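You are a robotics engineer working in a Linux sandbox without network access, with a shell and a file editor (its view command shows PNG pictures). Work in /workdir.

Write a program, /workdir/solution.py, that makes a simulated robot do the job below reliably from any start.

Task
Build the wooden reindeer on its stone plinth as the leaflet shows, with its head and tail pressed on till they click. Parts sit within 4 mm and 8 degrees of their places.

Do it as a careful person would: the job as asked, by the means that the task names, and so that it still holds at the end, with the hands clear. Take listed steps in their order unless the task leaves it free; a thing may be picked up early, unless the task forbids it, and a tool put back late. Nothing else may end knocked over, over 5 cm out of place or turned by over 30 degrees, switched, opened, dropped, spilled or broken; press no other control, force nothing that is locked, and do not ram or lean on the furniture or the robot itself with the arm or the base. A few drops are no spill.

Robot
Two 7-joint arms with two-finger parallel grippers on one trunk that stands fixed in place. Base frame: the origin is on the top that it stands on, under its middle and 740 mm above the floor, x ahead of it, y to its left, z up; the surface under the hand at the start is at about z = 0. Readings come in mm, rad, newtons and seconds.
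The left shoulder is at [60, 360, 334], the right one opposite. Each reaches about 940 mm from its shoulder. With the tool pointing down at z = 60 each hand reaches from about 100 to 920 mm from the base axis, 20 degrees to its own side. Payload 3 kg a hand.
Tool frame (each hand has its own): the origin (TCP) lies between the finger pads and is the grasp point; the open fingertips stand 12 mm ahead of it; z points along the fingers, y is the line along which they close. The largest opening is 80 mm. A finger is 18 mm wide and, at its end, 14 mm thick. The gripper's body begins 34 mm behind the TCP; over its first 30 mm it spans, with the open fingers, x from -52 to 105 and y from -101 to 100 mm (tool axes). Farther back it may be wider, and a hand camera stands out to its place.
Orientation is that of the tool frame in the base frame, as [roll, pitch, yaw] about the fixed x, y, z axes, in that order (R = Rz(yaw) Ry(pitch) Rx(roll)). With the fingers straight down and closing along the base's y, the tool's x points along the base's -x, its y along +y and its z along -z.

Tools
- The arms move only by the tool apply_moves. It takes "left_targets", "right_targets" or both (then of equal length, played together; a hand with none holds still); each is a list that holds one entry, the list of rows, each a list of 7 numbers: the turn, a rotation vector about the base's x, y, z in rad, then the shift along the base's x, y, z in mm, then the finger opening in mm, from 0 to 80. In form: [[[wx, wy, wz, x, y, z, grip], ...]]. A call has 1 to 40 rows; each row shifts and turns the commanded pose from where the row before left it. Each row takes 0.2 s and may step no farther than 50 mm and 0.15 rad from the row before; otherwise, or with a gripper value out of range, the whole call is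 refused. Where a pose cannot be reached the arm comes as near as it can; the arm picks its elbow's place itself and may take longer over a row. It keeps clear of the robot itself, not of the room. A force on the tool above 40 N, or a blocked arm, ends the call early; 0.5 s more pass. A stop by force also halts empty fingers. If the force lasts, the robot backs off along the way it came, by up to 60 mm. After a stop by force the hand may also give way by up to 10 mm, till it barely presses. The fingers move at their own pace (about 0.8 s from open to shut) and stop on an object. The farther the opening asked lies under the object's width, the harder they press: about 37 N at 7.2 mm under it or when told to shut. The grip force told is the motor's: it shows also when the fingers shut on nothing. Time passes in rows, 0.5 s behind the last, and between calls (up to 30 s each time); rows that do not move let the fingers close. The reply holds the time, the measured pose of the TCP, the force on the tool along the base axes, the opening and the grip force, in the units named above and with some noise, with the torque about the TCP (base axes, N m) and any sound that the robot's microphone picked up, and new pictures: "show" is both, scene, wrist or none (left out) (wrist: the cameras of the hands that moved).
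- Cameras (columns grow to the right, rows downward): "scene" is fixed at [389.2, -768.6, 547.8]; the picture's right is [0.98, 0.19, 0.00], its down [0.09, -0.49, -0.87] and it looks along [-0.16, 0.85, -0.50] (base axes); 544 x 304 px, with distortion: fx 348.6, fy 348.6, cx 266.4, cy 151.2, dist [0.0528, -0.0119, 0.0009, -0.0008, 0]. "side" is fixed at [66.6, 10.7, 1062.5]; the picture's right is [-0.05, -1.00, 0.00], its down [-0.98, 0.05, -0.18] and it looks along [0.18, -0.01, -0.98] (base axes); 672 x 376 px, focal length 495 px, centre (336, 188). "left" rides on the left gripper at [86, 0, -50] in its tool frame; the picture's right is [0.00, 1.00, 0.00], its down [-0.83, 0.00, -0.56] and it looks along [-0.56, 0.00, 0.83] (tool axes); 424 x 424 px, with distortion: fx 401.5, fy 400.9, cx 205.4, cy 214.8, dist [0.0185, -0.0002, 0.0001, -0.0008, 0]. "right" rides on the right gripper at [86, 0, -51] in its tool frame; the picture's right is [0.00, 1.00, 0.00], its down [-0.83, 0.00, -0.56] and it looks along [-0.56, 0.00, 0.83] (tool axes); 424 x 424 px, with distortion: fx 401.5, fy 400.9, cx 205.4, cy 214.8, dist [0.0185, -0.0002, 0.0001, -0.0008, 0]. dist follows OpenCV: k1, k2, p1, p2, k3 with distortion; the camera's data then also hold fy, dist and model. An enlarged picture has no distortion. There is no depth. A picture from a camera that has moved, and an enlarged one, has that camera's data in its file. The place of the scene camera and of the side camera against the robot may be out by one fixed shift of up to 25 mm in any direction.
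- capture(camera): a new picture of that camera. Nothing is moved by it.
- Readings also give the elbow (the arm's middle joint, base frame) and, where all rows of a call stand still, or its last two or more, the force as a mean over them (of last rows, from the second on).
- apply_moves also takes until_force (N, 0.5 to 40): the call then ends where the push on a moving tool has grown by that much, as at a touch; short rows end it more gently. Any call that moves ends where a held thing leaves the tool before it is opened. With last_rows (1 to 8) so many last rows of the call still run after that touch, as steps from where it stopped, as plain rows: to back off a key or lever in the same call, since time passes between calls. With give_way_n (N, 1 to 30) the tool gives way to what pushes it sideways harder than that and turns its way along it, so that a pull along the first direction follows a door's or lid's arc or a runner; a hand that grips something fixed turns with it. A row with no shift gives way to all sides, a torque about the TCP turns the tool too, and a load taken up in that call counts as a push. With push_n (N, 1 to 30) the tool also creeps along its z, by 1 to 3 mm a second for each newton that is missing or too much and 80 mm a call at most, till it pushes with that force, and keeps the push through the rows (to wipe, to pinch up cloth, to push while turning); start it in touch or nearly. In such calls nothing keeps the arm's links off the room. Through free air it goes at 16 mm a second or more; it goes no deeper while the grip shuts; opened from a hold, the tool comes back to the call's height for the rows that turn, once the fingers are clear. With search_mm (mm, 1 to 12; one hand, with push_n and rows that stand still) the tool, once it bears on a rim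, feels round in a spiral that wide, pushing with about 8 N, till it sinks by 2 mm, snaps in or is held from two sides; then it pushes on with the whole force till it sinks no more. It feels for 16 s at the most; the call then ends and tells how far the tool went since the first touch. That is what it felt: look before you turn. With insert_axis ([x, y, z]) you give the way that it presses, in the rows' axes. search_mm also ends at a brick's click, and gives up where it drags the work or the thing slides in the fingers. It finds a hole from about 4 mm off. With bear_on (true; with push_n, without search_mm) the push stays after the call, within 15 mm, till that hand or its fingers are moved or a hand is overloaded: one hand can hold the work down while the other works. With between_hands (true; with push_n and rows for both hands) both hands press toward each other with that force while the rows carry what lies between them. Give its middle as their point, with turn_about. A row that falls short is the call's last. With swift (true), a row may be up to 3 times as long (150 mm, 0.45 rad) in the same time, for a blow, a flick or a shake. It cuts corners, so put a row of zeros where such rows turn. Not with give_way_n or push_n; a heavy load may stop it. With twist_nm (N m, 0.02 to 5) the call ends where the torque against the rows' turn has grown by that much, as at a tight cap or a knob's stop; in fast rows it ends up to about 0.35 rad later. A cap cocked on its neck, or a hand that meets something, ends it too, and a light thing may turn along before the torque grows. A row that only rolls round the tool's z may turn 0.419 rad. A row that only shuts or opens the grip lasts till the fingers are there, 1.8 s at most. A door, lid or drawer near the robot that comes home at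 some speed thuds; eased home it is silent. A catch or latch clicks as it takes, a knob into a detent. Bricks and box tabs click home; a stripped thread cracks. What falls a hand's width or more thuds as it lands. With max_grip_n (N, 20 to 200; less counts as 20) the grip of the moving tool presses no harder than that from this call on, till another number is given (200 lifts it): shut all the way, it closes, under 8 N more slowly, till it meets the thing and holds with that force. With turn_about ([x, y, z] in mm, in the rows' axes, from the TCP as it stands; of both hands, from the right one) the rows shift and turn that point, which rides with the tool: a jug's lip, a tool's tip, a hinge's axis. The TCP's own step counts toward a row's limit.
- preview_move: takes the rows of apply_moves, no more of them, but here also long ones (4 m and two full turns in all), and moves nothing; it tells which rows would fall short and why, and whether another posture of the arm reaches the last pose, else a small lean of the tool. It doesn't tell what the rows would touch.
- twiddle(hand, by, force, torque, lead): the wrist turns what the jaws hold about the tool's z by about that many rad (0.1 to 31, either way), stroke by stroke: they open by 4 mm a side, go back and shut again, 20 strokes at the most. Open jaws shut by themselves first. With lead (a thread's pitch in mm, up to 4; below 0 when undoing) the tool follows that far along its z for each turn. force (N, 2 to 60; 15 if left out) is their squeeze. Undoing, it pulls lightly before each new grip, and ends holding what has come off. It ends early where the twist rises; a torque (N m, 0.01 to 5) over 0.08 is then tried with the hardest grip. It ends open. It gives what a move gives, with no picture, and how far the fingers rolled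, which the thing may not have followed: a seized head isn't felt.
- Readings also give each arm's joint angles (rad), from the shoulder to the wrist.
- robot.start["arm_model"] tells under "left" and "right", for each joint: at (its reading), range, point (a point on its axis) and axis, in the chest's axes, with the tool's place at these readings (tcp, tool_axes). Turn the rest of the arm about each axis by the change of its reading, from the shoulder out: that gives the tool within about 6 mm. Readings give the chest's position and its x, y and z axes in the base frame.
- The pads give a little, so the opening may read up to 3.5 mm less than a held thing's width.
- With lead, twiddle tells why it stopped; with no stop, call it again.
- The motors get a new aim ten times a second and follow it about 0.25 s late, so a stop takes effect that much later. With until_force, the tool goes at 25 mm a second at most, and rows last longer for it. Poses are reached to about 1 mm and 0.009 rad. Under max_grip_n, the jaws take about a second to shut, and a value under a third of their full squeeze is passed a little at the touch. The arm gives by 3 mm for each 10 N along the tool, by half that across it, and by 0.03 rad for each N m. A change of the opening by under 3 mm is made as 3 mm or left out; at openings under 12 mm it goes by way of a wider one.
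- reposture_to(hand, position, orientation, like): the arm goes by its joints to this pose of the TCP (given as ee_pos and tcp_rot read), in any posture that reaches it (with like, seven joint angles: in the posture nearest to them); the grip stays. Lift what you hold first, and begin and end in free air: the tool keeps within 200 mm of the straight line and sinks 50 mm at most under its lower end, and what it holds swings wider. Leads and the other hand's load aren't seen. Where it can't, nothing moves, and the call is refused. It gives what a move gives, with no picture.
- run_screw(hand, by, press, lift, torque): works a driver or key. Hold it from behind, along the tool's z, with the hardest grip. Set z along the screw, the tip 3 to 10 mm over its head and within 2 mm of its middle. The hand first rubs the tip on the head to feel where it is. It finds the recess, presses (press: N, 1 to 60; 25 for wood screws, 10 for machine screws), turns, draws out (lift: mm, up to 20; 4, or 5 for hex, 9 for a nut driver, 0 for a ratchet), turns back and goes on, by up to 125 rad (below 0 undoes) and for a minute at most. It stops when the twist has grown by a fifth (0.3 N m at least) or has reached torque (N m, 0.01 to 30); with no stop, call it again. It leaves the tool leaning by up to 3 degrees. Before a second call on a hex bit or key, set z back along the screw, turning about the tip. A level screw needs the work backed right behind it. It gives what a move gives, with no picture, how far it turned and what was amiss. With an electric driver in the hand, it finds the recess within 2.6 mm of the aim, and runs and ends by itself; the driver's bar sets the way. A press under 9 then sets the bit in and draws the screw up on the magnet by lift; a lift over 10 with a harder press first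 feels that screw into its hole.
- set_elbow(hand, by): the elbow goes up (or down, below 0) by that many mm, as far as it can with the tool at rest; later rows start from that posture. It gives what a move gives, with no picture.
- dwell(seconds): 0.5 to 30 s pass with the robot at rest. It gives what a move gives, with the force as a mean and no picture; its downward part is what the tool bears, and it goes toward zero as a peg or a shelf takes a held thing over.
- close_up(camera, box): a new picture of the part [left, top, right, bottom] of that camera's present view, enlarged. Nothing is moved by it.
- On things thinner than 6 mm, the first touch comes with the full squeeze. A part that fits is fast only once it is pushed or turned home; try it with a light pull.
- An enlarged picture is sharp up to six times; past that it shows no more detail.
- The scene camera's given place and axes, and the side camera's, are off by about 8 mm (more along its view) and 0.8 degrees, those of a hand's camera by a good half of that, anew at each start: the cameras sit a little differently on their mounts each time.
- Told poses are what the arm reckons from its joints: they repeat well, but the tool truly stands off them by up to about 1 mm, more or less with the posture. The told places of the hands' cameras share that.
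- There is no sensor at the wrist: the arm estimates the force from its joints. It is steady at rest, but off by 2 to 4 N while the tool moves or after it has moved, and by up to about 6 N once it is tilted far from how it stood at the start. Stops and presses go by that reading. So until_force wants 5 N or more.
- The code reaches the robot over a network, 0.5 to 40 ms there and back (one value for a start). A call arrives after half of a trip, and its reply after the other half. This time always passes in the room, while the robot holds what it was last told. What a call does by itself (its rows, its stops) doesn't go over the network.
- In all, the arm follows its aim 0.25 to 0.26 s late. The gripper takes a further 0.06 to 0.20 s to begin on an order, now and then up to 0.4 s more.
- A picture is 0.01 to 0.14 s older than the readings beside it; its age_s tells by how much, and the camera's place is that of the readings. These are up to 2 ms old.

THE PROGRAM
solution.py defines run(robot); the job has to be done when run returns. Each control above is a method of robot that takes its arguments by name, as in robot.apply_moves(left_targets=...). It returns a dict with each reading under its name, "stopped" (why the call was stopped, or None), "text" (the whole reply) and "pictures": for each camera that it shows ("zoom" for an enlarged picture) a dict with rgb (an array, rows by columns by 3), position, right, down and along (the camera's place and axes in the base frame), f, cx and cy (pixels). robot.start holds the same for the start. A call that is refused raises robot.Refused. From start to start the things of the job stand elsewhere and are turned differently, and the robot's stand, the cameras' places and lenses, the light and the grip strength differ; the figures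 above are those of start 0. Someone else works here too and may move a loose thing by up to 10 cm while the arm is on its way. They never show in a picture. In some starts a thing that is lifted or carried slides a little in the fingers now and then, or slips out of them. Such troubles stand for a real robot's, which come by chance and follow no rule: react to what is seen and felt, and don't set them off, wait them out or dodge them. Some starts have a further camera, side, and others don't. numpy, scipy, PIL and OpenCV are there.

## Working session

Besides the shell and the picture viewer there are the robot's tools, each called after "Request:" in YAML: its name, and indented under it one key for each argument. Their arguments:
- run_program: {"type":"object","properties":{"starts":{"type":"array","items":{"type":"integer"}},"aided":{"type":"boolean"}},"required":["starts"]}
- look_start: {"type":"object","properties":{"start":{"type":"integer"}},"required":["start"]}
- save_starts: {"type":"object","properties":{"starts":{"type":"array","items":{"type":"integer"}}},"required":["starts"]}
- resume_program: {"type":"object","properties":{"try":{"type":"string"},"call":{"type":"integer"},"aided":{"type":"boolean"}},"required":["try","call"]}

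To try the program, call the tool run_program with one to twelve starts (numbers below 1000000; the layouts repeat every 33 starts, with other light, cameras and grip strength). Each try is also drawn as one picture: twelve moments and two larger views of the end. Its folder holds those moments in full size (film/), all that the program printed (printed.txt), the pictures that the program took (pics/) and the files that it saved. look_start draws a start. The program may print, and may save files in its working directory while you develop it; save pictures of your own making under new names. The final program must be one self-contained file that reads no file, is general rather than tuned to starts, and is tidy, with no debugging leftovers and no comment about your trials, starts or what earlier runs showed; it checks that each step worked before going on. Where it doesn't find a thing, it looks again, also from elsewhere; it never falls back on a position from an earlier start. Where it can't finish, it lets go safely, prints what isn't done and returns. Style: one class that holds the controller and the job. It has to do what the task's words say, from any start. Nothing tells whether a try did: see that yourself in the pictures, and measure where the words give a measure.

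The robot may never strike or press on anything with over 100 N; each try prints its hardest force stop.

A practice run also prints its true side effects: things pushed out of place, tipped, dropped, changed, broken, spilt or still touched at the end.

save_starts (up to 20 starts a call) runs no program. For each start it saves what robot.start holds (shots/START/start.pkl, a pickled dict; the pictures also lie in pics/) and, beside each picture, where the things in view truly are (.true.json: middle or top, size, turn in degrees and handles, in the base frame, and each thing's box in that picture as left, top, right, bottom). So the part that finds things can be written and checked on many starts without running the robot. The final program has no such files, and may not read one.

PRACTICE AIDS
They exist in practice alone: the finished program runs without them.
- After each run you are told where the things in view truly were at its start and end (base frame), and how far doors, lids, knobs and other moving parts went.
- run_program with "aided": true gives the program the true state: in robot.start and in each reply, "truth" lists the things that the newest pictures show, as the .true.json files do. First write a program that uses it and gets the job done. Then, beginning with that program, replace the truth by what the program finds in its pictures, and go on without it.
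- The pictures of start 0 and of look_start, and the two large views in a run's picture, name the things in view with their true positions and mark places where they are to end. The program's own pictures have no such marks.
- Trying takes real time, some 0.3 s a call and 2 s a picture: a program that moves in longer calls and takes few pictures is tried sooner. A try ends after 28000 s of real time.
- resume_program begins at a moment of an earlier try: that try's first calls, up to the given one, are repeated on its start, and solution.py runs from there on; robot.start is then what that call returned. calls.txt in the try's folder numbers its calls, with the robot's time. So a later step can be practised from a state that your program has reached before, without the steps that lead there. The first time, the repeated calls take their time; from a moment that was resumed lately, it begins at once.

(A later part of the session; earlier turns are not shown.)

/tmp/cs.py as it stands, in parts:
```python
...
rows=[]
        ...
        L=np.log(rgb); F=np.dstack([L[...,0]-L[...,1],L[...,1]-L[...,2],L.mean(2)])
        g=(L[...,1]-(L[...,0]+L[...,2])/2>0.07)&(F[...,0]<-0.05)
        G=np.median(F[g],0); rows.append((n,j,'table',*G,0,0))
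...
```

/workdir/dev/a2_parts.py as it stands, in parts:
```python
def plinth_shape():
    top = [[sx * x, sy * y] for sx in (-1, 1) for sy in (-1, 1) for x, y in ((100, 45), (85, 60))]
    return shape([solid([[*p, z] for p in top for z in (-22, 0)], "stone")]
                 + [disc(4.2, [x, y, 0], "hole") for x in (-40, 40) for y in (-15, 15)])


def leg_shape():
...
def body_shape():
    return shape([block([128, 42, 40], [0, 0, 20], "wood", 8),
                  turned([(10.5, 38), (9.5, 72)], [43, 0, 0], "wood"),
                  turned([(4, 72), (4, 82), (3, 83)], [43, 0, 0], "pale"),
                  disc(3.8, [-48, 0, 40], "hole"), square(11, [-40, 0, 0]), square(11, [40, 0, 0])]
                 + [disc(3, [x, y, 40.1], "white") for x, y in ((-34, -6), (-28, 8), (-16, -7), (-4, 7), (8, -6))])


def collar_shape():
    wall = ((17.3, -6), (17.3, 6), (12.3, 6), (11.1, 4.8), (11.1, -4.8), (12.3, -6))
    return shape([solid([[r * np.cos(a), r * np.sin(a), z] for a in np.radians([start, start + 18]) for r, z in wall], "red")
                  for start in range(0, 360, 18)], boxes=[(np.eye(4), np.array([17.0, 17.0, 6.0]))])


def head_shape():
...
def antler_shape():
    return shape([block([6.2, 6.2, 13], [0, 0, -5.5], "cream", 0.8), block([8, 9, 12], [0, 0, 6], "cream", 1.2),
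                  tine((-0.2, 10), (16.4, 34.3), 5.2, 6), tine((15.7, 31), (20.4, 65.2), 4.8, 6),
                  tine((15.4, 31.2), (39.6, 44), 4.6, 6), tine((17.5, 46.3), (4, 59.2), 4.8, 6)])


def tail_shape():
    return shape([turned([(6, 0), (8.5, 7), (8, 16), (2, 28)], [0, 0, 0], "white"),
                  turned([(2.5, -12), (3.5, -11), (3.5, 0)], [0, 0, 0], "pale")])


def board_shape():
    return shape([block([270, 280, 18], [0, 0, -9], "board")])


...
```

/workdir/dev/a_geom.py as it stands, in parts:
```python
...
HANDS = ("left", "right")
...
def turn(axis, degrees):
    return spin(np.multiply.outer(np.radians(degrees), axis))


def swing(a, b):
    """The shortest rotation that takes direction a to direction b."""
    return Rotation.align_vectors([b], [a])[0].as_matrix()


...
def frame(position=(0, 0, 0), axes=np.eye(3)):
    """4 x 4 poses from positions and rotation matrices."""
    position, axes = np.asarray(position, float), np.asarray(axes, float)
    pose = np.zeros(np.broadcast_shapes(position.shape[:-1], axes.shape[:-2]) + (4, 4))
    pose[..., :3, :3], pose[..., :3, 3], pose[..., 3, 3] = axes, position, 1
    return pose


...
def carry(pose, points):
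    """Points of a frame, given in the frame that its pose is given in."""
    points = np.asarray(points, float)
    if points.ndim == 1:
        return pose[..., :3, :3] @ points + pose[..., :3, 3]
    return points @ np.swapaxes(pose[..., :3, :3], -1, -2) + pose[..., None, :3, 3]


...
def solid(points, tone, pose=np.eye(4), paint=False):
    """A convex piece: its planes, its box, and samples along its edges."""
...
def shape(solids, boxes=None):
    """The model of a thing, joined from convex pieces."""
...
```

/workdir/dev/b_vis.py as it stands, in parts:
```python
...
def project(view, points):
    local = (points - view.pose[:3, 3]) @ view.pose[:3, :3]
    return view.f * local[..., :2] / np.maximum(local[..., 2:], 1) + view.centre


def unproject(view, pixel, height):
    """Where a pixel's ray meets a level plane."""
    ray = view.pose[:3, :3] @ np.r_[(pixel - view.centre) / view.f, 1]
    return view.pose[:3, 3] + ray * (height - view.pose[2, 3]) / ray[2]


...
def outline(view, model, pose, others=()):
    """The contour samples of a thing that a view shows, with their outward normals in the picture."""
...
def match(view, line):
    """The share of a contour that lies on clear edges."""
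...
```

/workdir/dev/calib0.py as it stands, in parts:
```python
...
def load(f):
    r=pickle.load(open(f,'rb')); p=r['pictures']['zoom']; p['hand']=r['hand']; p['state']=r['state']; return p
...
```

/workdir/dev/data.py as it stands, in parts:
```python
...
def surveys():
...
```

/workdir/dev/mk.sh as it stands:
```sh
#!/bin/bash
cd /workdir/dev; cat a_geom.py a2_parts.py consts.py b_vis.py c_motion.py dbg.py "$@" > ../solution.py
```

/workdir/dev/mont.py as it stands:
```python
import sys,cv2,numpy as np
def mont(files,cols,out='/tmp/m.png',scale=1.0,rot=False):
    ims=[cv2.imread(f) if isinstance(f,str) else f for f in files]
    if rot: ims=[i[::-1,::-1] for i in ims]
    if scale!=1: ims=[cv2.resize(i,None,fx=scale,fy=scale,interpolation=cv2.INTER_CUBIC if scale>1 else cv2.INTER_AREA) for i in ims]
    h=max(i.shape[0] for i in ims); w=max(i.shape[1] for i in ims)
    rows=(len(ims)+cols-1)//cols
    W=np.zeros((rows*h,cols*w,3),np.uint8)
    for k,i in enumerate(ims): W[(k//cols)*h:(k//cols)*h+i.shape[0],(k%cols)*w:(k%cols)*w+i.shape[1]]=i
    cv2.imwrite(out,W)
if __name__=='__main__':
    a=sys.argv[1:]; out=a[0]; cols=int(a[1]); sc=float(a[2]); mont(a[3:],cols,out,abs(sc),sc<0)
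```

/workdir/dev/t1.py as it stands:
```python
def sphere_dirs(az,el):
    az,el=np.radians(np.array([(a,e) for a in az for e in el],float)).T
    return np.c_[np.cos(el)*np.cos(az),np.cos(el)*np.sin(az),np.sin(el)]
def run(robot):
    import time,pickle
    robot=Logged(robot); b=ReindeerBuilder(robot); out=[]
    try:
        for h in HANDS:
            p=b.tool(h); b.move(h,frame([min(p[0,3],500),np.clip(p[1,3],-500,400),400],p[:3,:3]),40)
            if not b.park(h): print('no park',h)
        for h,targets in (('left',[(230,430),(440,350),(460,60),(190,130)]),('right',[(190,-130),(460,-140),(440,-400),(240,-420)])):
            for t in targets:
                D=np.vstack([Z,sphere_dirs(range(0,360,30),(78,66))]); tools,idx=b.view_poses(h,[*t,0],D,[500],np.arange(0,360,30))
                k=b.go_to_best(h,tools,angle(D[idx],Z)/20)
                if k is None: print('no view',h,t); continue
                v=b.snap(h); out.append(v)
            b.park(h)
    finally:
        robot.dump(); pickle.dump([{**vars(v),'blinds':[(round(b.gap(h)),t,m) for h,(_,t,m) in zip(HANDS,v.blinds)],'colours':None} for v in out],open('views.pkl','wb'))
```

View /tmp/m.png

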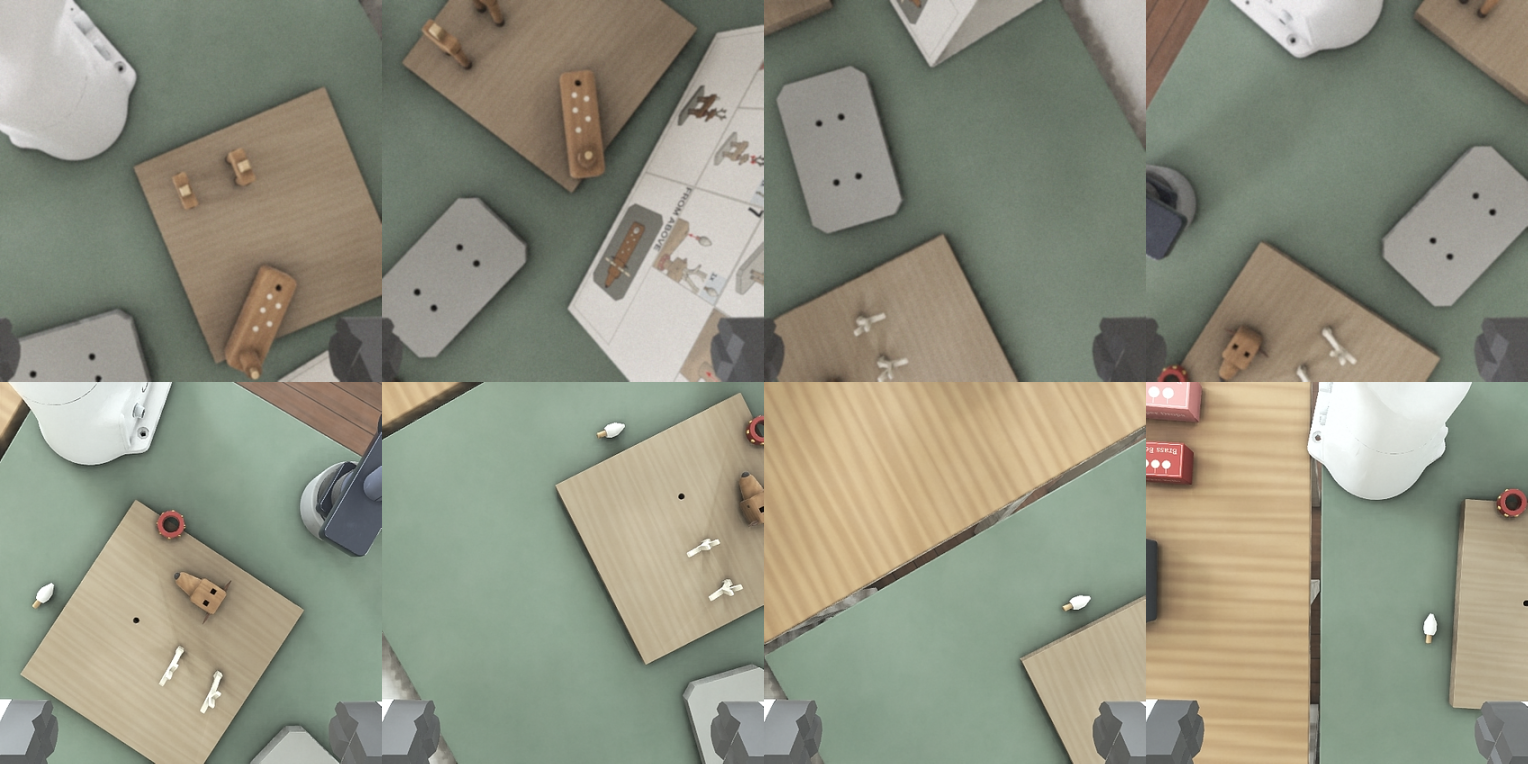

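```bash
cd /workdir; sed -i 's/g=(L\[...,1\]-(L\[...,0\]+L\[...,2\])\/2>0.07)&(F\[...,0\]<-0.05)/gg=np.minimum(-F[...,0]+0.02,F[...,1]+0.05); g=(gg>0.6*np.percentile(gg,90))\&(L.mean(2)>3.5)/' /tmp/cs.py; python3 /tmp/cs.py; python3 - <<'E'
import pickle
r=pickle.load(open('/tmp/rows.pkl','rb'))
for x in r:
    if x[2]=='table' and x[1] in (2,5): print(x[0],x[1],*['%.2f'%a for a in x[3:6]],end=' | ')
E
```

```text
table 160
[[-0.13, -0.1, -0.06, -0.02, -0.01], [0.05, 0.09, 0.13, 0.18, 0.21], [4.36, 4.56, 4.78, 4.98, 5.08]]
plinth 73
[[0.01, 0.09, 0.1, 0.11, 0.12], [-0.09, -0.08, -0.07, -0.06, -0.01], [-0.43, 0.09, 0.31, 0.37, 0.53]]
leg 81
[[0.3, 0.33, 0.34, 0.37, 0.4], [0.1, 0.15, 0.17, 0.21, 0.24], [-0.45, -0.26, -0.07, 0.05, 0.24]]
body 59
[[0.29, 0.33, 0.34, 0.36, 0.38], [0.1, 0.14, 0.16, 0.19, 0.23], [-0.34, -0.16, 0.01, 0.15, 0.23]]
collar 32
[[0.63, 0.7, 0.75, 0.79, 0.88], [-0.08, -0.08, -0.06, -0.04, -0.01], [-0.54, -0.43, -0.26, -0.16, -0.04]]
head 65
[[0.28, 0.3, 0.32, 0.34, 0.34], [0.08, 0.12, 0.15, 0.16, 0.17], [-0.46, -0.35, -0.07, 0.02, 0.1]]
antler 130
[[0.06, 0.1, 0.13, 0.16, 0.22], [-0.08, -0.06, -0.03, 0.01, 0.06], [-0.09, 0.19, 0.49, 0.62, 0.67]]
tail 27
[[0.03, 0.05, 0.08, 0.12, 0.17], [-0.15, -0.13, -0.09, -0.06, -0.01], [-0.08, 0.43, 0.55, 0.67, 0.7]]
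board 172
[[0.11, 0.2, 0.22, 0.23, 0.26], [0.02, 0.04, 0.06, 0.08, 0.13], [-0.25, -0.03, 0.12, 0.21, 0.43]]
34 2 -0.08 0.13 4.54 | 34 5 -0.04 0.12 4.77 | 35 2 -0.08 0.13 4.77 | 35 5 -0.10 0.13 4.76 | 36 2 -0.02 0.15 4.63 | 36 5 -0.05 0.13 4.95 | 37 2 -0.11 0.11 4.52 | 37 5 -0.09 0.12 4.44 | 38 2 -0.05 0.10 4.88 | 38 5 -0.05 0.12 4.91 | 41 2 -0.09 0.12 4.74 | 41 5 -0.13 0.12 5.03 | 43 2 -0.07 0.12 4.60 | 43 5 -0.06 0.07 4.69 | 46 2 -0.04 0.14 4.85 | 46 5 -0.09 0.13 4.85 | 48 2 -0.08 0.13 4.68 | 48 5 -0.04 0.16 4.76 | 51 2 -0.04 0.18 4.61 | 51 5 -0.05 0.18 4.69 | 52 2 -0.08 0.15 4.80 | 52 5 -0.07 0.15 4.77 | 53 2 -0.07 0.09 4.61 | 53 5 -0.03 0.14 4.76 | 10 2 -0.02 0.14 4.70 | 10 5 -0.07 0.12 4.70 | 12 2 -0.02 0.18 4.82 | 12 5 -0.05 0.17 4.79 | 24 2 -0.10 0.05 4.90 | 24 5 -0.12 0.06 4.82 | 26 2 -0.04 0.15 5.02 | 26 5 -0.04 0.14 5.06 | 28 2 -0.07 0.13 4.56 | 28 5 -0.02 0.14 4.66 | 30 2 -0.04 0.18 4.82 | 30 5 -0.09 0.15 4.87 | 31 2 -0.02 0.21 4.56 | 31 5 -0.03 0.20 4.82 | 7 2 -0.13 0.11 4.81 | 7 5 -0.06 0.17 4.73 | 
```

View /tmp/m.png

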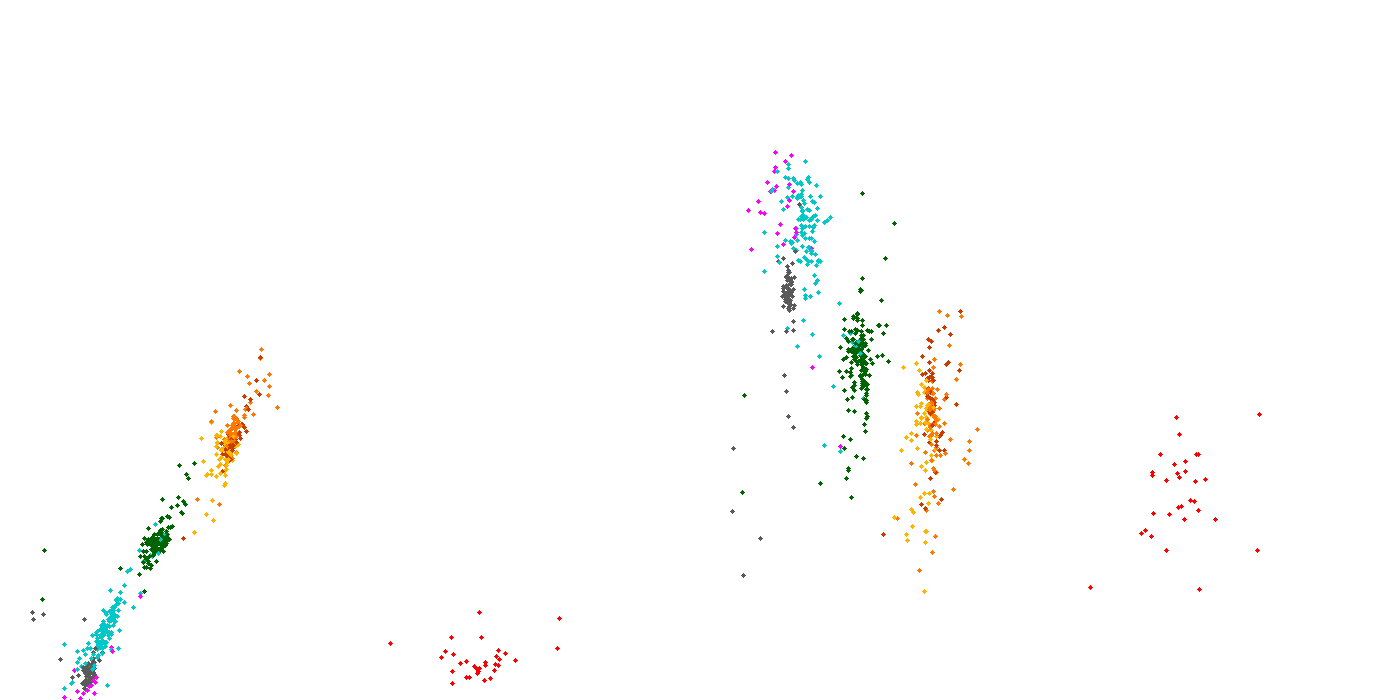

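```bash
cd /workdir; python3 - <<'E'
import pickle,numpy as np
r=pickle.load(open('/tmp/rows.pkl','rb'))
for k in ('table',):
  s=[]
  for n in {x[0] for x in r}:
    for js in ((0,1,2,3),(4,5,6,7)):
        a=np.array([x[3:5] for x in r if x[0]==n and x[1] in js and x[2]==k]); s.append(a.max(0)-a.min(0))
  print(np.percentile(s,[50,90,100],axis=0).round(3))
E
cat > dev/b2_find.py <<'E'


# ---------------------------------------------------------------- finding things

def make_thing(kind, pose):
    model = MODELS[kind]
    return Record(kind=kind, model=model, pose=pose, pivot=model.centre, slack_axes=np.eye(3), slack=LOOSE)


def middle(thing):
    return carry(thing.pose, thing.model.centre)


def grid(centre, half, cell, height):
    """A level square of cells; its columns run along x and its rows along y."""
    count = np.round(2 * np.broadcast_to(half, 2) / cell).astype(int)
    return Record(low=np.array(centre[:2]) - cell * (count - 1) / 2, size=tuple(count.tolist()), cell=cell, height=height)


def cast(view, points, plan):
    """The cells of a grid that points cover in a view."""
    eye = view.pose[:3, 3]
    scale = (eye[2] - plan.height) / np.maximum(eye[2] - points[..., 2:], 10)
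    return (eye[:2] + (points[..., :2] - eye[:2]) * scale - plan.low) / plan.cell


def fill(image, cells, value=1):
    cv2.fillConvexPoly(image, cv2.convexHull((cells * 8).astype(np.int32)), value, shift=3)


def flatten(view, plan):
    """A view laid flat on a grid: the logarithms of its colours, and which cells it shows."""
    lens = np.array([[view.f, 0, view.centre[0]], [0, view.f, view.centre[1]], [0, 0, 1]])
    eye = view.pose[:3, 3]
    warp = lens @ view.pose[:3, :3].T @ np.array([plan.cell * X, plan.cell * Y, np.r_[plan.low, plan.height] - eye]).T
    clear = np.ones(view.rgb.shape[:2], np.uint8)
    for model, pose, _ in view.blinds:
        for piece in model.solids:
            points = carry(pose, piece.points)
            if ((points - eye) @ view.pose[:3, 2]).min() > 5:
                fill(clear, project(view, points), 0)
    blur = max(0.6, 0.5 * plan.cell * view.f * abs(view.pose[2, 2]) / (eye[2] - plan.height))
    logs = np.log(cv2.GaussianBlur(view.rgb.astype(np.float32), (0, 0), blur) + 4)
    flags = cv2.WARP_INVERSE_MAP | cv2.INTER_LINEAR
    return (cv2.warpPerspective(logs, warp, plan.size, flags=flags, borderMode=cv2.BORDER_REPLICATE),
            cv2.warpPerspective(cv2.erode(clear, np.ones((13, 13))), warp, plan.size, flags=flags) > 0)


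def tint(logs):
    """Red over green, and green over blue."""
    return logs[..., :2] - logs[..., 1:]


def ramp(value, low, high):
    return np.clip((value - low) / (high - low), 0, 1).astype(np.float32)


def tone_map(logs, tone, palette, cell):
    """How much each cell looks like a material, from 0 to 1. The palette holds the tints of grey and of the table."""
    colour = tint(logs) - palette.grey
    warmth, redness = colour.sum(2), colour[..., 0] - colour[..., 1]
    if tone == "table":
        return ramp(np.linalg.norm(tint(logs) - palette.table, axis=2), 0.1, 0.05)
    if tone == "stone":
        return ramp(np.linalg.norm(colour, axis=2) - np.linalg.norm(tint(logs) - palette.table, axis=2), 0.02, -0.04) \
            * ramp(warmth, 0.2, 0.12)
    if tone == "board":
        return ramp(warmth, 0.08, 0.16) * ramp(redness, -0.12, -0.07)
    if tone == "wood":
        return ramp(warmth, 0.3, 0.44) * ramp(redness, 0.4, 0.2)
    if tone == "red":
        return ramp(redness, 0.2, 0.45)
    blue = np.clip(logs[..., 2] * 100 - 305, 0, 255).astype(np.uint8)
    return ramp(blue - cv2.medianBlur(blue, int(22 / cell) * 2 + 1).astype(float), 5, 30) * ramp(warmth, 0.3, 0.2)


def pattern(inside, free, cell):
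    """A template that gives the mean inside a silhouette less the mean round it; free cells don't count."""
    reach = 2 * int(round(max(4 / cell, 2))) + 1
    ring = (cv2.dilate(inside, cv2.getStructuringElement(cv2.MORPH_ELLIPSE, (reach, reach))) > inside) & ~free
    return (inside / max(inside.sum(), 1) - ring / max(ring.sum(), 1)).astype(np.float32)


def mosaic(views, plan, tone, palettes):
    """The mean of a material's map over views (a half where none shows a cell), its highest value, and what is shown."""
    flat = [flatten(view, plan) for view in views]
    maps = np.array([tone_map(logs, tone, palettes[view.hand], plan.cell) * seen for view, (logs, seen) in zip(views, flat)])
    count = sum(seen for _, seen in flat)
    return ((maps.sum(0) + 0.05) / (count + 0.1)).astype(np.float32), maps.max(0), count > 0


def find_slab(image, plan, kind):
    """The best place of a flat thing's top in a mosaic: its score and pose."""
    model, best = MODELS[kind], (-1, None)
    count = int(model.radius / plan.cell) + 6
    for yaw in range(0, 180, 3):
        inside = np.zeros((2 * count + 1,) * 2, np.uint8)
        fill(inside, (model.corners @ turn(Z, yaw).T)[:, :2] / plan.cell + count)
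        scores = cv2.filter2D(image, -1, pattern(inside, inside > 0, plan.cell), borderType=cv2.BORDER_REPLICATE)
        _, score, _, cell = cv2.minMaxLoc(scores)
        if score > best[0]:
            best = score, frame([*(plan.low + np.array(cell) * plan.cell), plan.height], turn(Z, yaw))
    return best


def resting(kind):
    """The poses in which a part may stand, stick or lie on the plane z = 0, with its middle over the origin."""
    model, poses = MODELS[kind], []
    for down, sunk, yaws in PARTS[kind].rests:
        for axes in turn(Z, np.array(yaws)) @ swing(down, -Z):
            poses.append(frame([*-(axes @ model.centre)[:2], -(model.corners @ axes[2]).min() - sunk], axes))
    return np.array(poses)


def hunt(views, kind, centre, reach, palettes, floors=(0, BOARD_TOP)):
    """Poses near a place in which a part's silhouette fits the colours of views, best first, with their scores."""
    model, tone = MODELS[kind], PARTS[kind].tone
    cell = float(np.clip(model.radius / 30, 0.8, 1.8))
    poses = np.vstack([frame([*centre[:2], floor]) @ resting(kind) for floor in floors])
    height = carry(poses, model.centre)[:, 2].mean()
    pieces = [(s.tone == tone, carry(poses, s.points)) for s in model.solids if not s.paint]
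    steps, total, weight = int(reach / cell), 0, 0
    for view in views:
        eye = view.pose[:3, 3]
        half = model.radius * 1.3 * np.linalg.norm(eye - [*centre[:2], height]) / (eye[2] - height) + 10
        small = grid(centre, half, cell, height)
        large = grid(centre, (small.size[0] / 2 + steps) * cell, cell, height)
        logs, seen = flatten(view, large)
        share = cv2.resize(seen.astype(np.float32), (5, 5), interpolation=cv2.INTER_AREA)[1:4, 1:4].mean()
        if share < 0.6:
            continue
        image = np.where(seen, tone_map(logs, tone, palettes[view.hand], cell), np.float32(0.3))
        cells, scores = [(main, cast(view, points, small)) for main, points in pieces], []
        for k in range(len(poses)):
            labels = np.zeros(small.size, np.uint8)
            for main, points in sorted(cells, key=lambda piece: piece[0]):
                fill(labels, points[k], 1 + main)
            scores.append(cv2.matchTemplate(image, pattern(labels >> 1, labels > 0, cell), cv2.TM_CCORR))
        total, weight = total + share ** 3 * np.array(scores), weight + share ** 3
    if not weight:
        return []
    scores = total.reshape(len(poses), -1) / weight
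    shifts = (np.array(np.unravel_index(scores.argmax(1), total.shape[1:]))[::-1].T - steps) * cell
    poses = frame(np.c_[shifts, np.zeros(len(poses))]) @ poses
    return [(scores[k].max(), poses[k]) for k in np.argsort(-scores.max(1))]


def spots(views, tone, palettes, inside):
    """Places where views show a patch of a material's colour and of a part's size, largest first."""
    found = []
    for view in views:
        plan = grid(unproject(view, view.centre, 30), 360, 1.5, 30)
        logs, seen = flatten(view, plan)
        mask = (tone_map(logs, tone, palettes[view.hand], plan.cell) > 0.55) & seen
        _, _, stats, centres = cv2.connectedComponentsWithStats(mask.astype(np.uint8))
        found += [(area, plan.low + centre * plan.cell) for area, centre in zip(stats[1:, 4] * plan.cell ** 2, centres[1:])
                  if 90 < area < 12000]
    places = []
    for _, place in sorted(found, key=lambda spot: -spot[0]):
        if inside(place) and all(np.linalg.norm(place - other) > 24 for other in places):
            places.append(place)
    return places


def agreement(views, thing, others=()):
    """How well a thing's contour lies on edges in those views that show it, from 0 to 1."""
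    lines = [outline(view, thing.model, thing.pose, [(o.model, o.pose, -0.2) for o in others]) for view in views]
    lengths = np.array([line.weights.sum() for line in lines])
    return float(lengths @ [match(view, line) for view, line in zip(views, lines)] / (lengths.sum() + 15))
E
cat > dev/consts.py <<'E'


def sheet_shape():
    """The leaflet: a card that stands as a tent, with the middle of its front foot as the origin."""
    return shape([solid([[x, y, z] for y in (-210, 210) for x, z in ((0, 0), (135, 265), (195, 0))], "paper")])


PARKED = np.array([0.0, -0.6, 0.0, 2.1, 0.0, 1.4, 0.0])
PLINTH_TOP, BOARD_TOP = 22.0, 18.0
LOOSE = (0.15, 0.15, 0.3, 10, 10, 6)
MODELS = {"plinth": plinth_shape(), "board": board_shape(), "leg": leg_shape(), "body": body_shape(),
          "collar": collar_shape(), "head": head_shape(), "antler": antler_shape(), "tail": tail_shape()}
ROUND, HALF_ROUND = range(0, 360, 15), range(0, 180, 15)
PARTS = {
    "leg": Record(tone="wood", rests=[(-Z, 14, HALF_ROUND), (X, 0, ROUND), (Y, 0, ROUND)]),
    "body": Record(tone="wood", rests=[(-Z, 0, ROUND), (Y, 0, ROUND), (-Y, 0, ROUND), ((-0.4, 0, 0.9), 0, ROUND)]),
    "head": Record(tone="wood", rests=[(-Z, 0, ROUND), (Z, 0, ROUND), (-X, 0, ROUND),
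                                       ((0, 0.9, -0.45), 0, ROUND), ((0, -0.9, -0.45), 0, ROUND)]),
    "collar": Record(tone="red", rests=[(-Z, 0, [0]), ((0.4, 0, -0.9), 0, ROUND), ((1, 0, -1), 0, ROUND), (X, 0, HALF_ROUND)]),
    "antler": Record(tone="cream", rests=[(-Z, 12, ROUND), (X, 0, ROUND), (-X, 0, ROUND)]),
    "tail": Record(tone="white", rests=[(-Z, 12, [0]), (X, 0, ROUND)])}
E
sed -i 's/b_vis.py c_motion.py/b_vis.py b2_find.py c_motion.py/' dev/mk.sh; ./dev/mk.sh t1.py
cat > /tmp/d1.py <<'E'
import sys,time; sys.path.insert(0,'/workdir/dev')
from data import *
ims=[]
for n,d,vs,th in surveys():
    t0=time.time()
    plan=grid((350,20),(450,800),4,22)
    pal={}
    for h in HANDS:
        c=np.vstack([tint(l)[s] for l,s in (flatten(v,plan) for v in vs if v.hand==h)])
        H,ex,ey=np.histogram2d(*c.T,bins=40,range=[[-0.4,0.0+0.04],[-0.1,0.34]]); H=cv2.GaussianBlur(H,(0,0),1.5)
        i,j=np.unravel_index(H.argmax(),H.shape); t=np.array([ex[i],ey[j]])
        t=np.median(c[np.linalg.norm(c-t,axis=1)<0.05],0)
        pal[h]=Record(table=t,grey=t+[0.1,-0.07])
    st,_,seen=mosaic(vs,plan,'stone',pal)
    bo=mosaic(vs,grid((350,20),(450,800),4,18),'board',pal)[0]
    tb=mosaic(vs,grid((350,20),(450,800),4,0),'table',pal)[1]
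    sc,p=find_slab(st,plan,'plinth')
    tp=[t for t in th if t['kind']=='plinth'][0]
    print(n,'%.2f'%sc,p[:2,3]-tp['centre'][:2],round((np.degrees(np.arctan2(p[1,0],p[0,0]))-tp['yaw']+90)%180-90),end=' | ')
    b=bo.copy()
    for k in range(3):
        pl=grid((350,20),(450,800),4,18)
        sc,p=find_slab(b,pl,'board'); e=min(np.linalg.norm(p[:2,3]-t['centre'][:2]) for t in th if t['kind']=='board')
        print('%.2f %d'%(sc,e),end=' '); fill(b,(carry(p,MODELS['board'].corners)[:,:2]-pl.low)/4,0.0)
    print('%.1f'%(time.time()-t0))
    ims.append((np.dstack([st,tb,bo])*255).astype(np.uint8))
cv2.imwrite('/tmp/m.png',np.vstack([np.hstack(ims[k:k+7]) for k in (0,7)]))
E
python3 /tmp/d1.py
```

```text
[[0.007 0.008]
 [0.032 0.038]
 [0.052 0.062]]
34 0.73 [-6. -3.] 0 | 0.88 6 0.79 8 0.23 398 1.1
35 0.71 [ 3. -1.] 1 | 0.88 1 0.80 3 0.19 421 1.1
36 0.60 [10. -9.] 0 | 0.75 11 0.75 12 0.19 448 1.0
37 0.63 [-1. -4.] 2 | 0.81 5 0.76 4 0.18 464 1.1
38 0.75 [-2. -2.] 1 | 0.87 8 0.86 2 0.26 450 1.1
41 0.69 [-2.  5.] 2 | 0.77 4 0.69 7 0.38 471 1.1
43 0.65 [-1.  6.] 4 | 0.90 5 0.85 4 0.18 431 1.1
46 0.76 [1. 1.] 0 | 0.87 1 0.74 1 0.26 441 1.0
48 0.74 [-4.  5.] 2 | 0.87 1 0.84 4 0.18 396 1.0
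51 0.71 [ 4. -3.] 0 | 0.88 1 0.71 2 0.22 464 1.1
52 0.61 [-2.  7.] 3 | 0.80 10 0.73 3 0.37 484 1.0
53 0.67 [0. 2.] 0 | 0.86 5 0.81 4 0.18 389 1.0
10 0.78 [-5. -2.] 1 | 0.90 4 0.83 6 0.18 429 1.0
12 0.71 [2. 6.] -2 | 0.76 6 0.67 7 0.17 397 1.0
24 0.75 [ 2. -4.] -3 | 0.89 3 0.81 7 0.26 414 1.0
26 0.48 [-257. -350.] -69 | 0.83 5 0.19 376 0.21 410 1.1
28 0.61 [4. 8.] -2 | 0.80 6 0.71 12 0.24 402 1.1
30 0.64 [-7.  2.] -2 | 0.82 9 0.78 3 0.27 402 1.1
31 0.79 [-1.  2.] 2 | 0.85 3 0.78 5 0.26 461 1.1
7 0.83 [-3. -1.] -1 | 0.89 3 0.88 2 0.18 489 1.0
```

View /tmp/m.png

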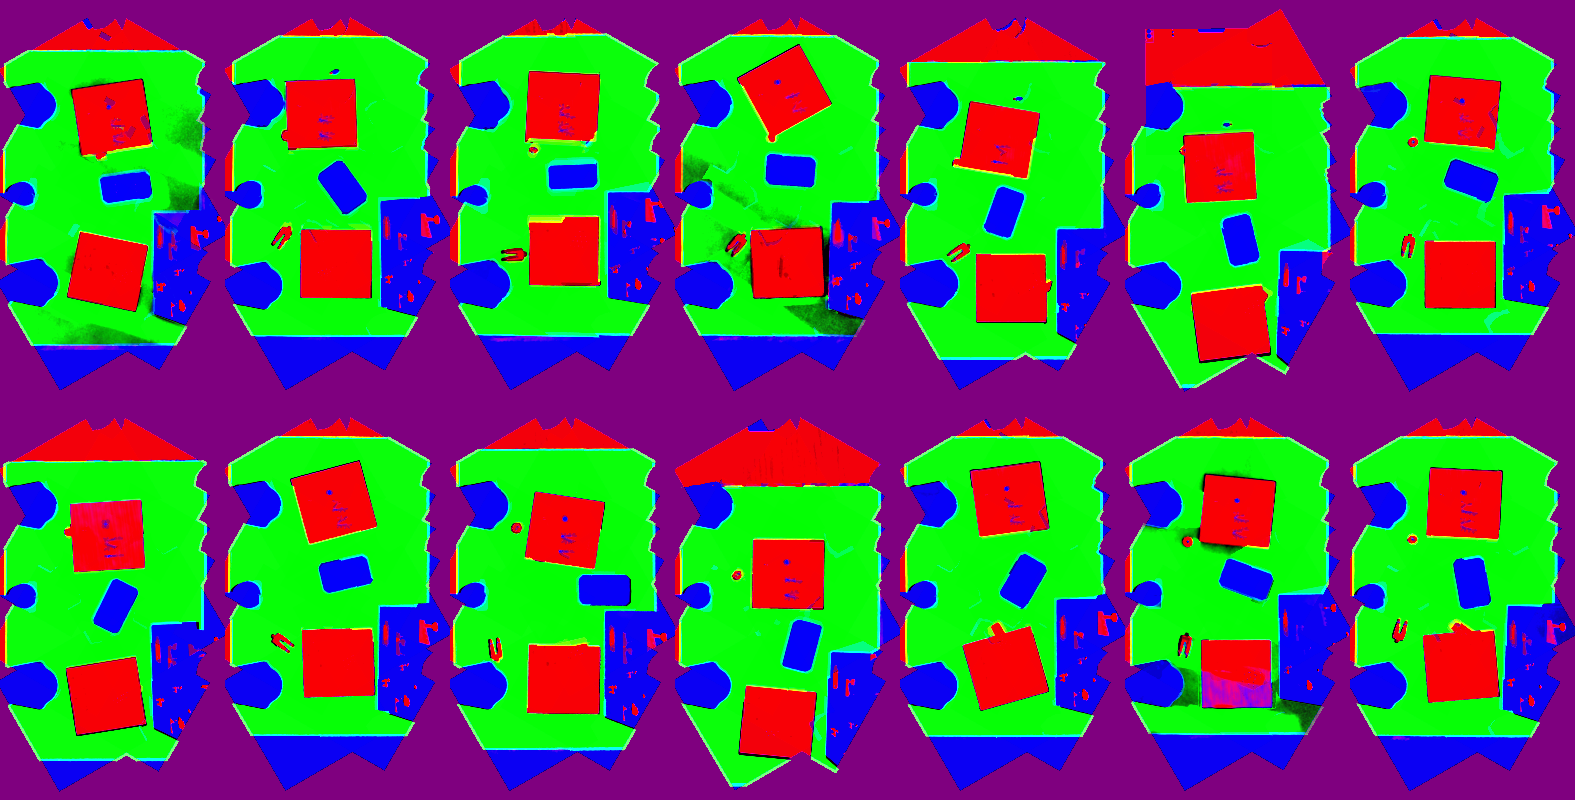

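```bash
cd /workdir; python3 dev/mont.py /tmp/m.png 6 0.62 runs/010_start26/pics/*zoom*.png runs/010_start10/pics/0{07,09,12,14}_zoom.png runs/010_start28/pics/*zoom*.png runs/009_start34/pics/0{12,18,20,23}_zoom.png
```

```text
[ WARN:0@0.109] global loadsave.cpp:275 findDecoder imread_('runs/009_start34/pics/012_zoom.png'): can't open/read file: check file path/integrity
[ WARN:0@0.110] global loadsave.cpp:275 findDecoder imread_('runs/009_start34/pics/018_zoom.png'): can't open/read file: check file path/integrity
[ WARN:0@0.115] global loadsave.cpp:275 findDecoder imread_('runs/009_start34/pics/023_zoom.png'): can't open/read file: check file path/integrity
Traceback (most recent call last):
  File "/workdir/dev/mont.py", line 12, in <module>
    a=sys.argv[1:]; out=a[0]; cols=int(a[1]); sc=float(a[2]); mont(a[3:],cols,out,abs(sc),sc<0)
                                                              ~~~~^^^^^^^^^^^^^^^^^^^^^^^^^^^^^
  File "/workdir/dev/mont.py", line 5, in mont
    if scale!=1: ims=[cv2.resize(i,None,fx=scale,fy=scale,interpolation=cv2.INTER_CUBIC if scale>1 else cv2.INTER_AREA) for i in ims]
                      ~~~~~~~~~~^^^^^^^^^^^^^^^^^^^^^^^^^^^^^^^^^^^^^^^^^^^^^^^^^^^^^^^^^^^^^^^^^^^^^^^^^^^^^^^^^^^^^^^
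cv2.error: OpenCV(4.12.0) /io/opencv/modules/imgproc/src/resize.cpp:4208: error: (-215:Assertion failed) !ssize.empty() in function 'resize'
```

View /tmp/m.png

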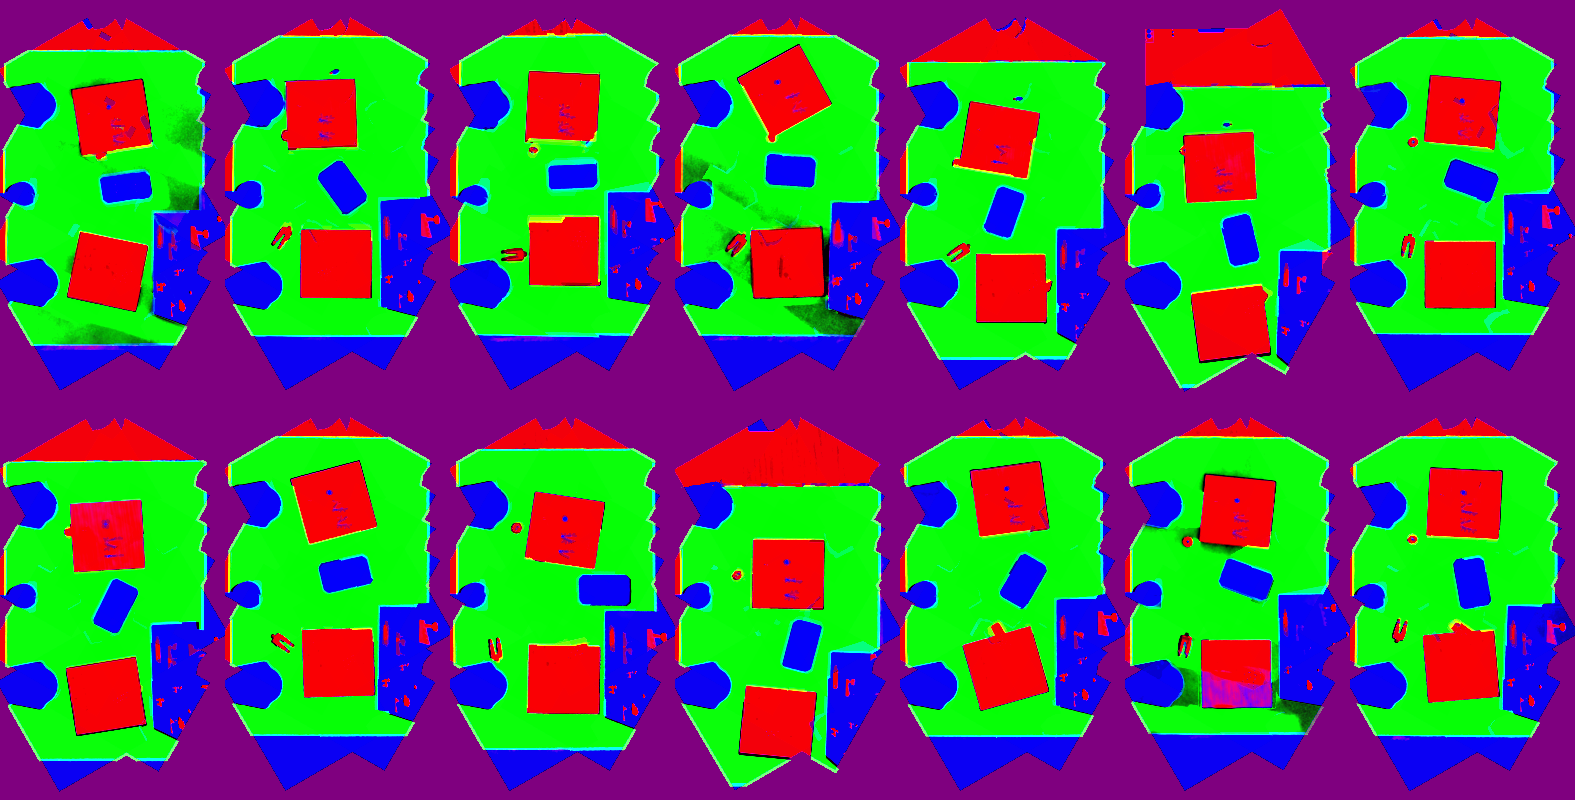

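```bash
cd /workdir; rm /tmp/m.png; python3 dev/mont.py /tmp/m.png 6 0.6 runs/010_start26/pics/*zoom*.png $(ls runs/010_start10/pics/*zoom.png | head -2) $(ls runs/009_start37/pics/*zoom.png | sed -n '2p;4p') $(ls runs/010_start28/pics/*zoom.png | sed -n '1p;2p;5p;6p')  $(ls runs/009_start34/pics/*zoom.png | sed -n '5p;6p')
```

```text
(no output)
```

View /tmp/m.png

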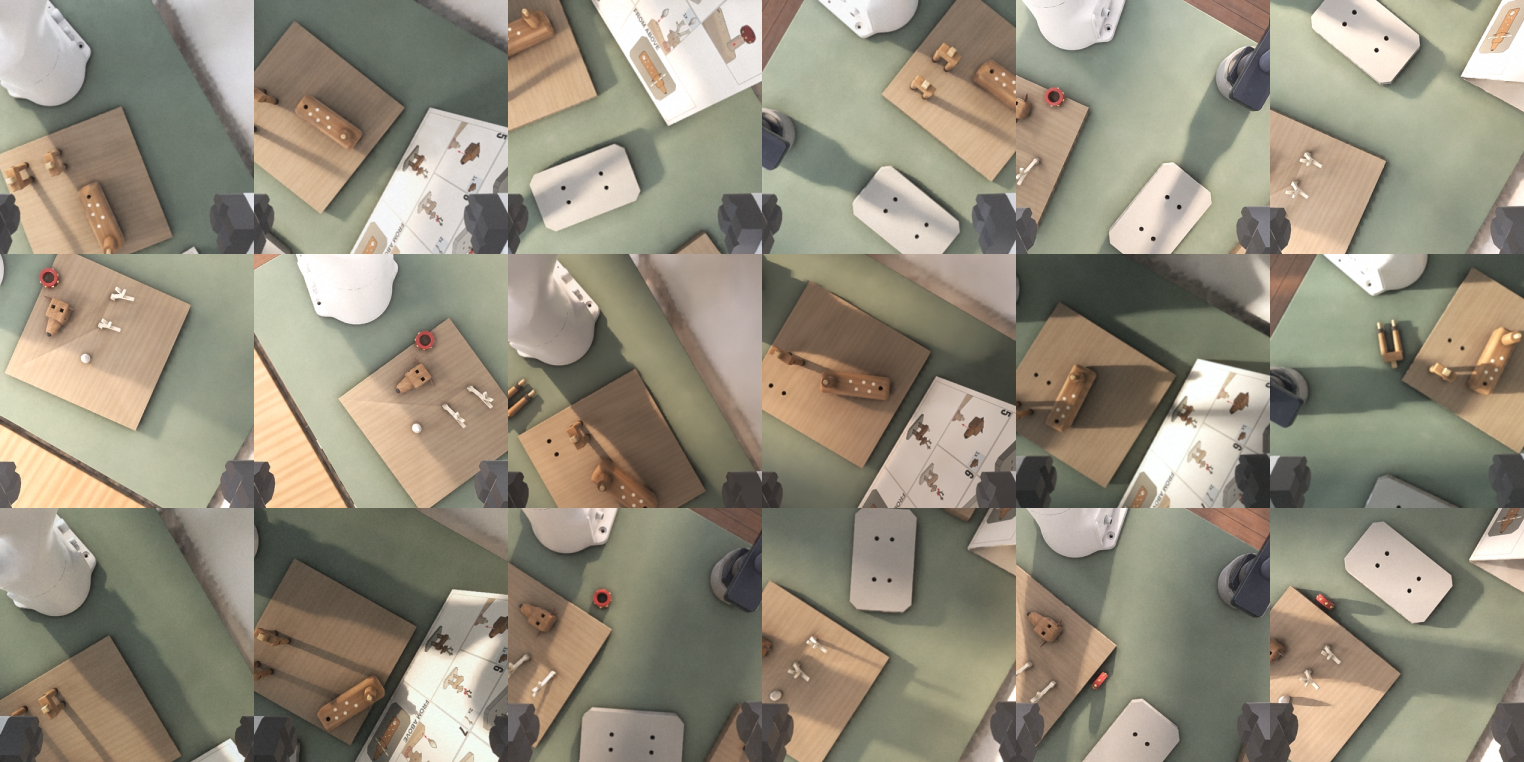

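```bash
cd /workdir; rm /tmp/m.png; cat > /tmp/d2.py <<'E'
import sys,time; sys.path.insert(0,'/workdir/dev')
from data import *
ims=[]
for n,d,vs,th in surveys():
    if n not in (10,26,28,37,41): continue
    col=[]
    for h in HANDS:
        plan=grid((330,0),(200,520),2,10)
        L=np.vstack([l[s] for l,s in (flatten(v,plan) for v in vs if v.hand==h)]); c=tint(L)
        H=np.histogram2d(-c[:,1],c[:,0],bins=200,range=[[-0.6,0.2],[-0.3,0.5]])[0]
        im=(255-np.clip(np.log1p(H)*42,0,255)).astype(np.uint8); im[::25,::25]=0; col.append(cv2.resize(im,None,fx=1.4,fy=1.4,interpolation=0))
        if h=='left':
            H=np.histogram2d(-L.mean(1),c.sum(1),bins=200,range=[[-5.6,-3.0],[-0.2,1.0]])[0]
            im=(255-np.clip(np.log1p(H)*42,0,255)).astype(np.uint8); col.append(cv2.resize(im,None,fx=1.4,fy=1.4,interpolation=0))
    ims.append(np.vstack(col))
cv2.imwrite('/tmp/m.png',np.hstack(ims))
E
python3 /tmp/d2.py
```

```text
(no output)
```

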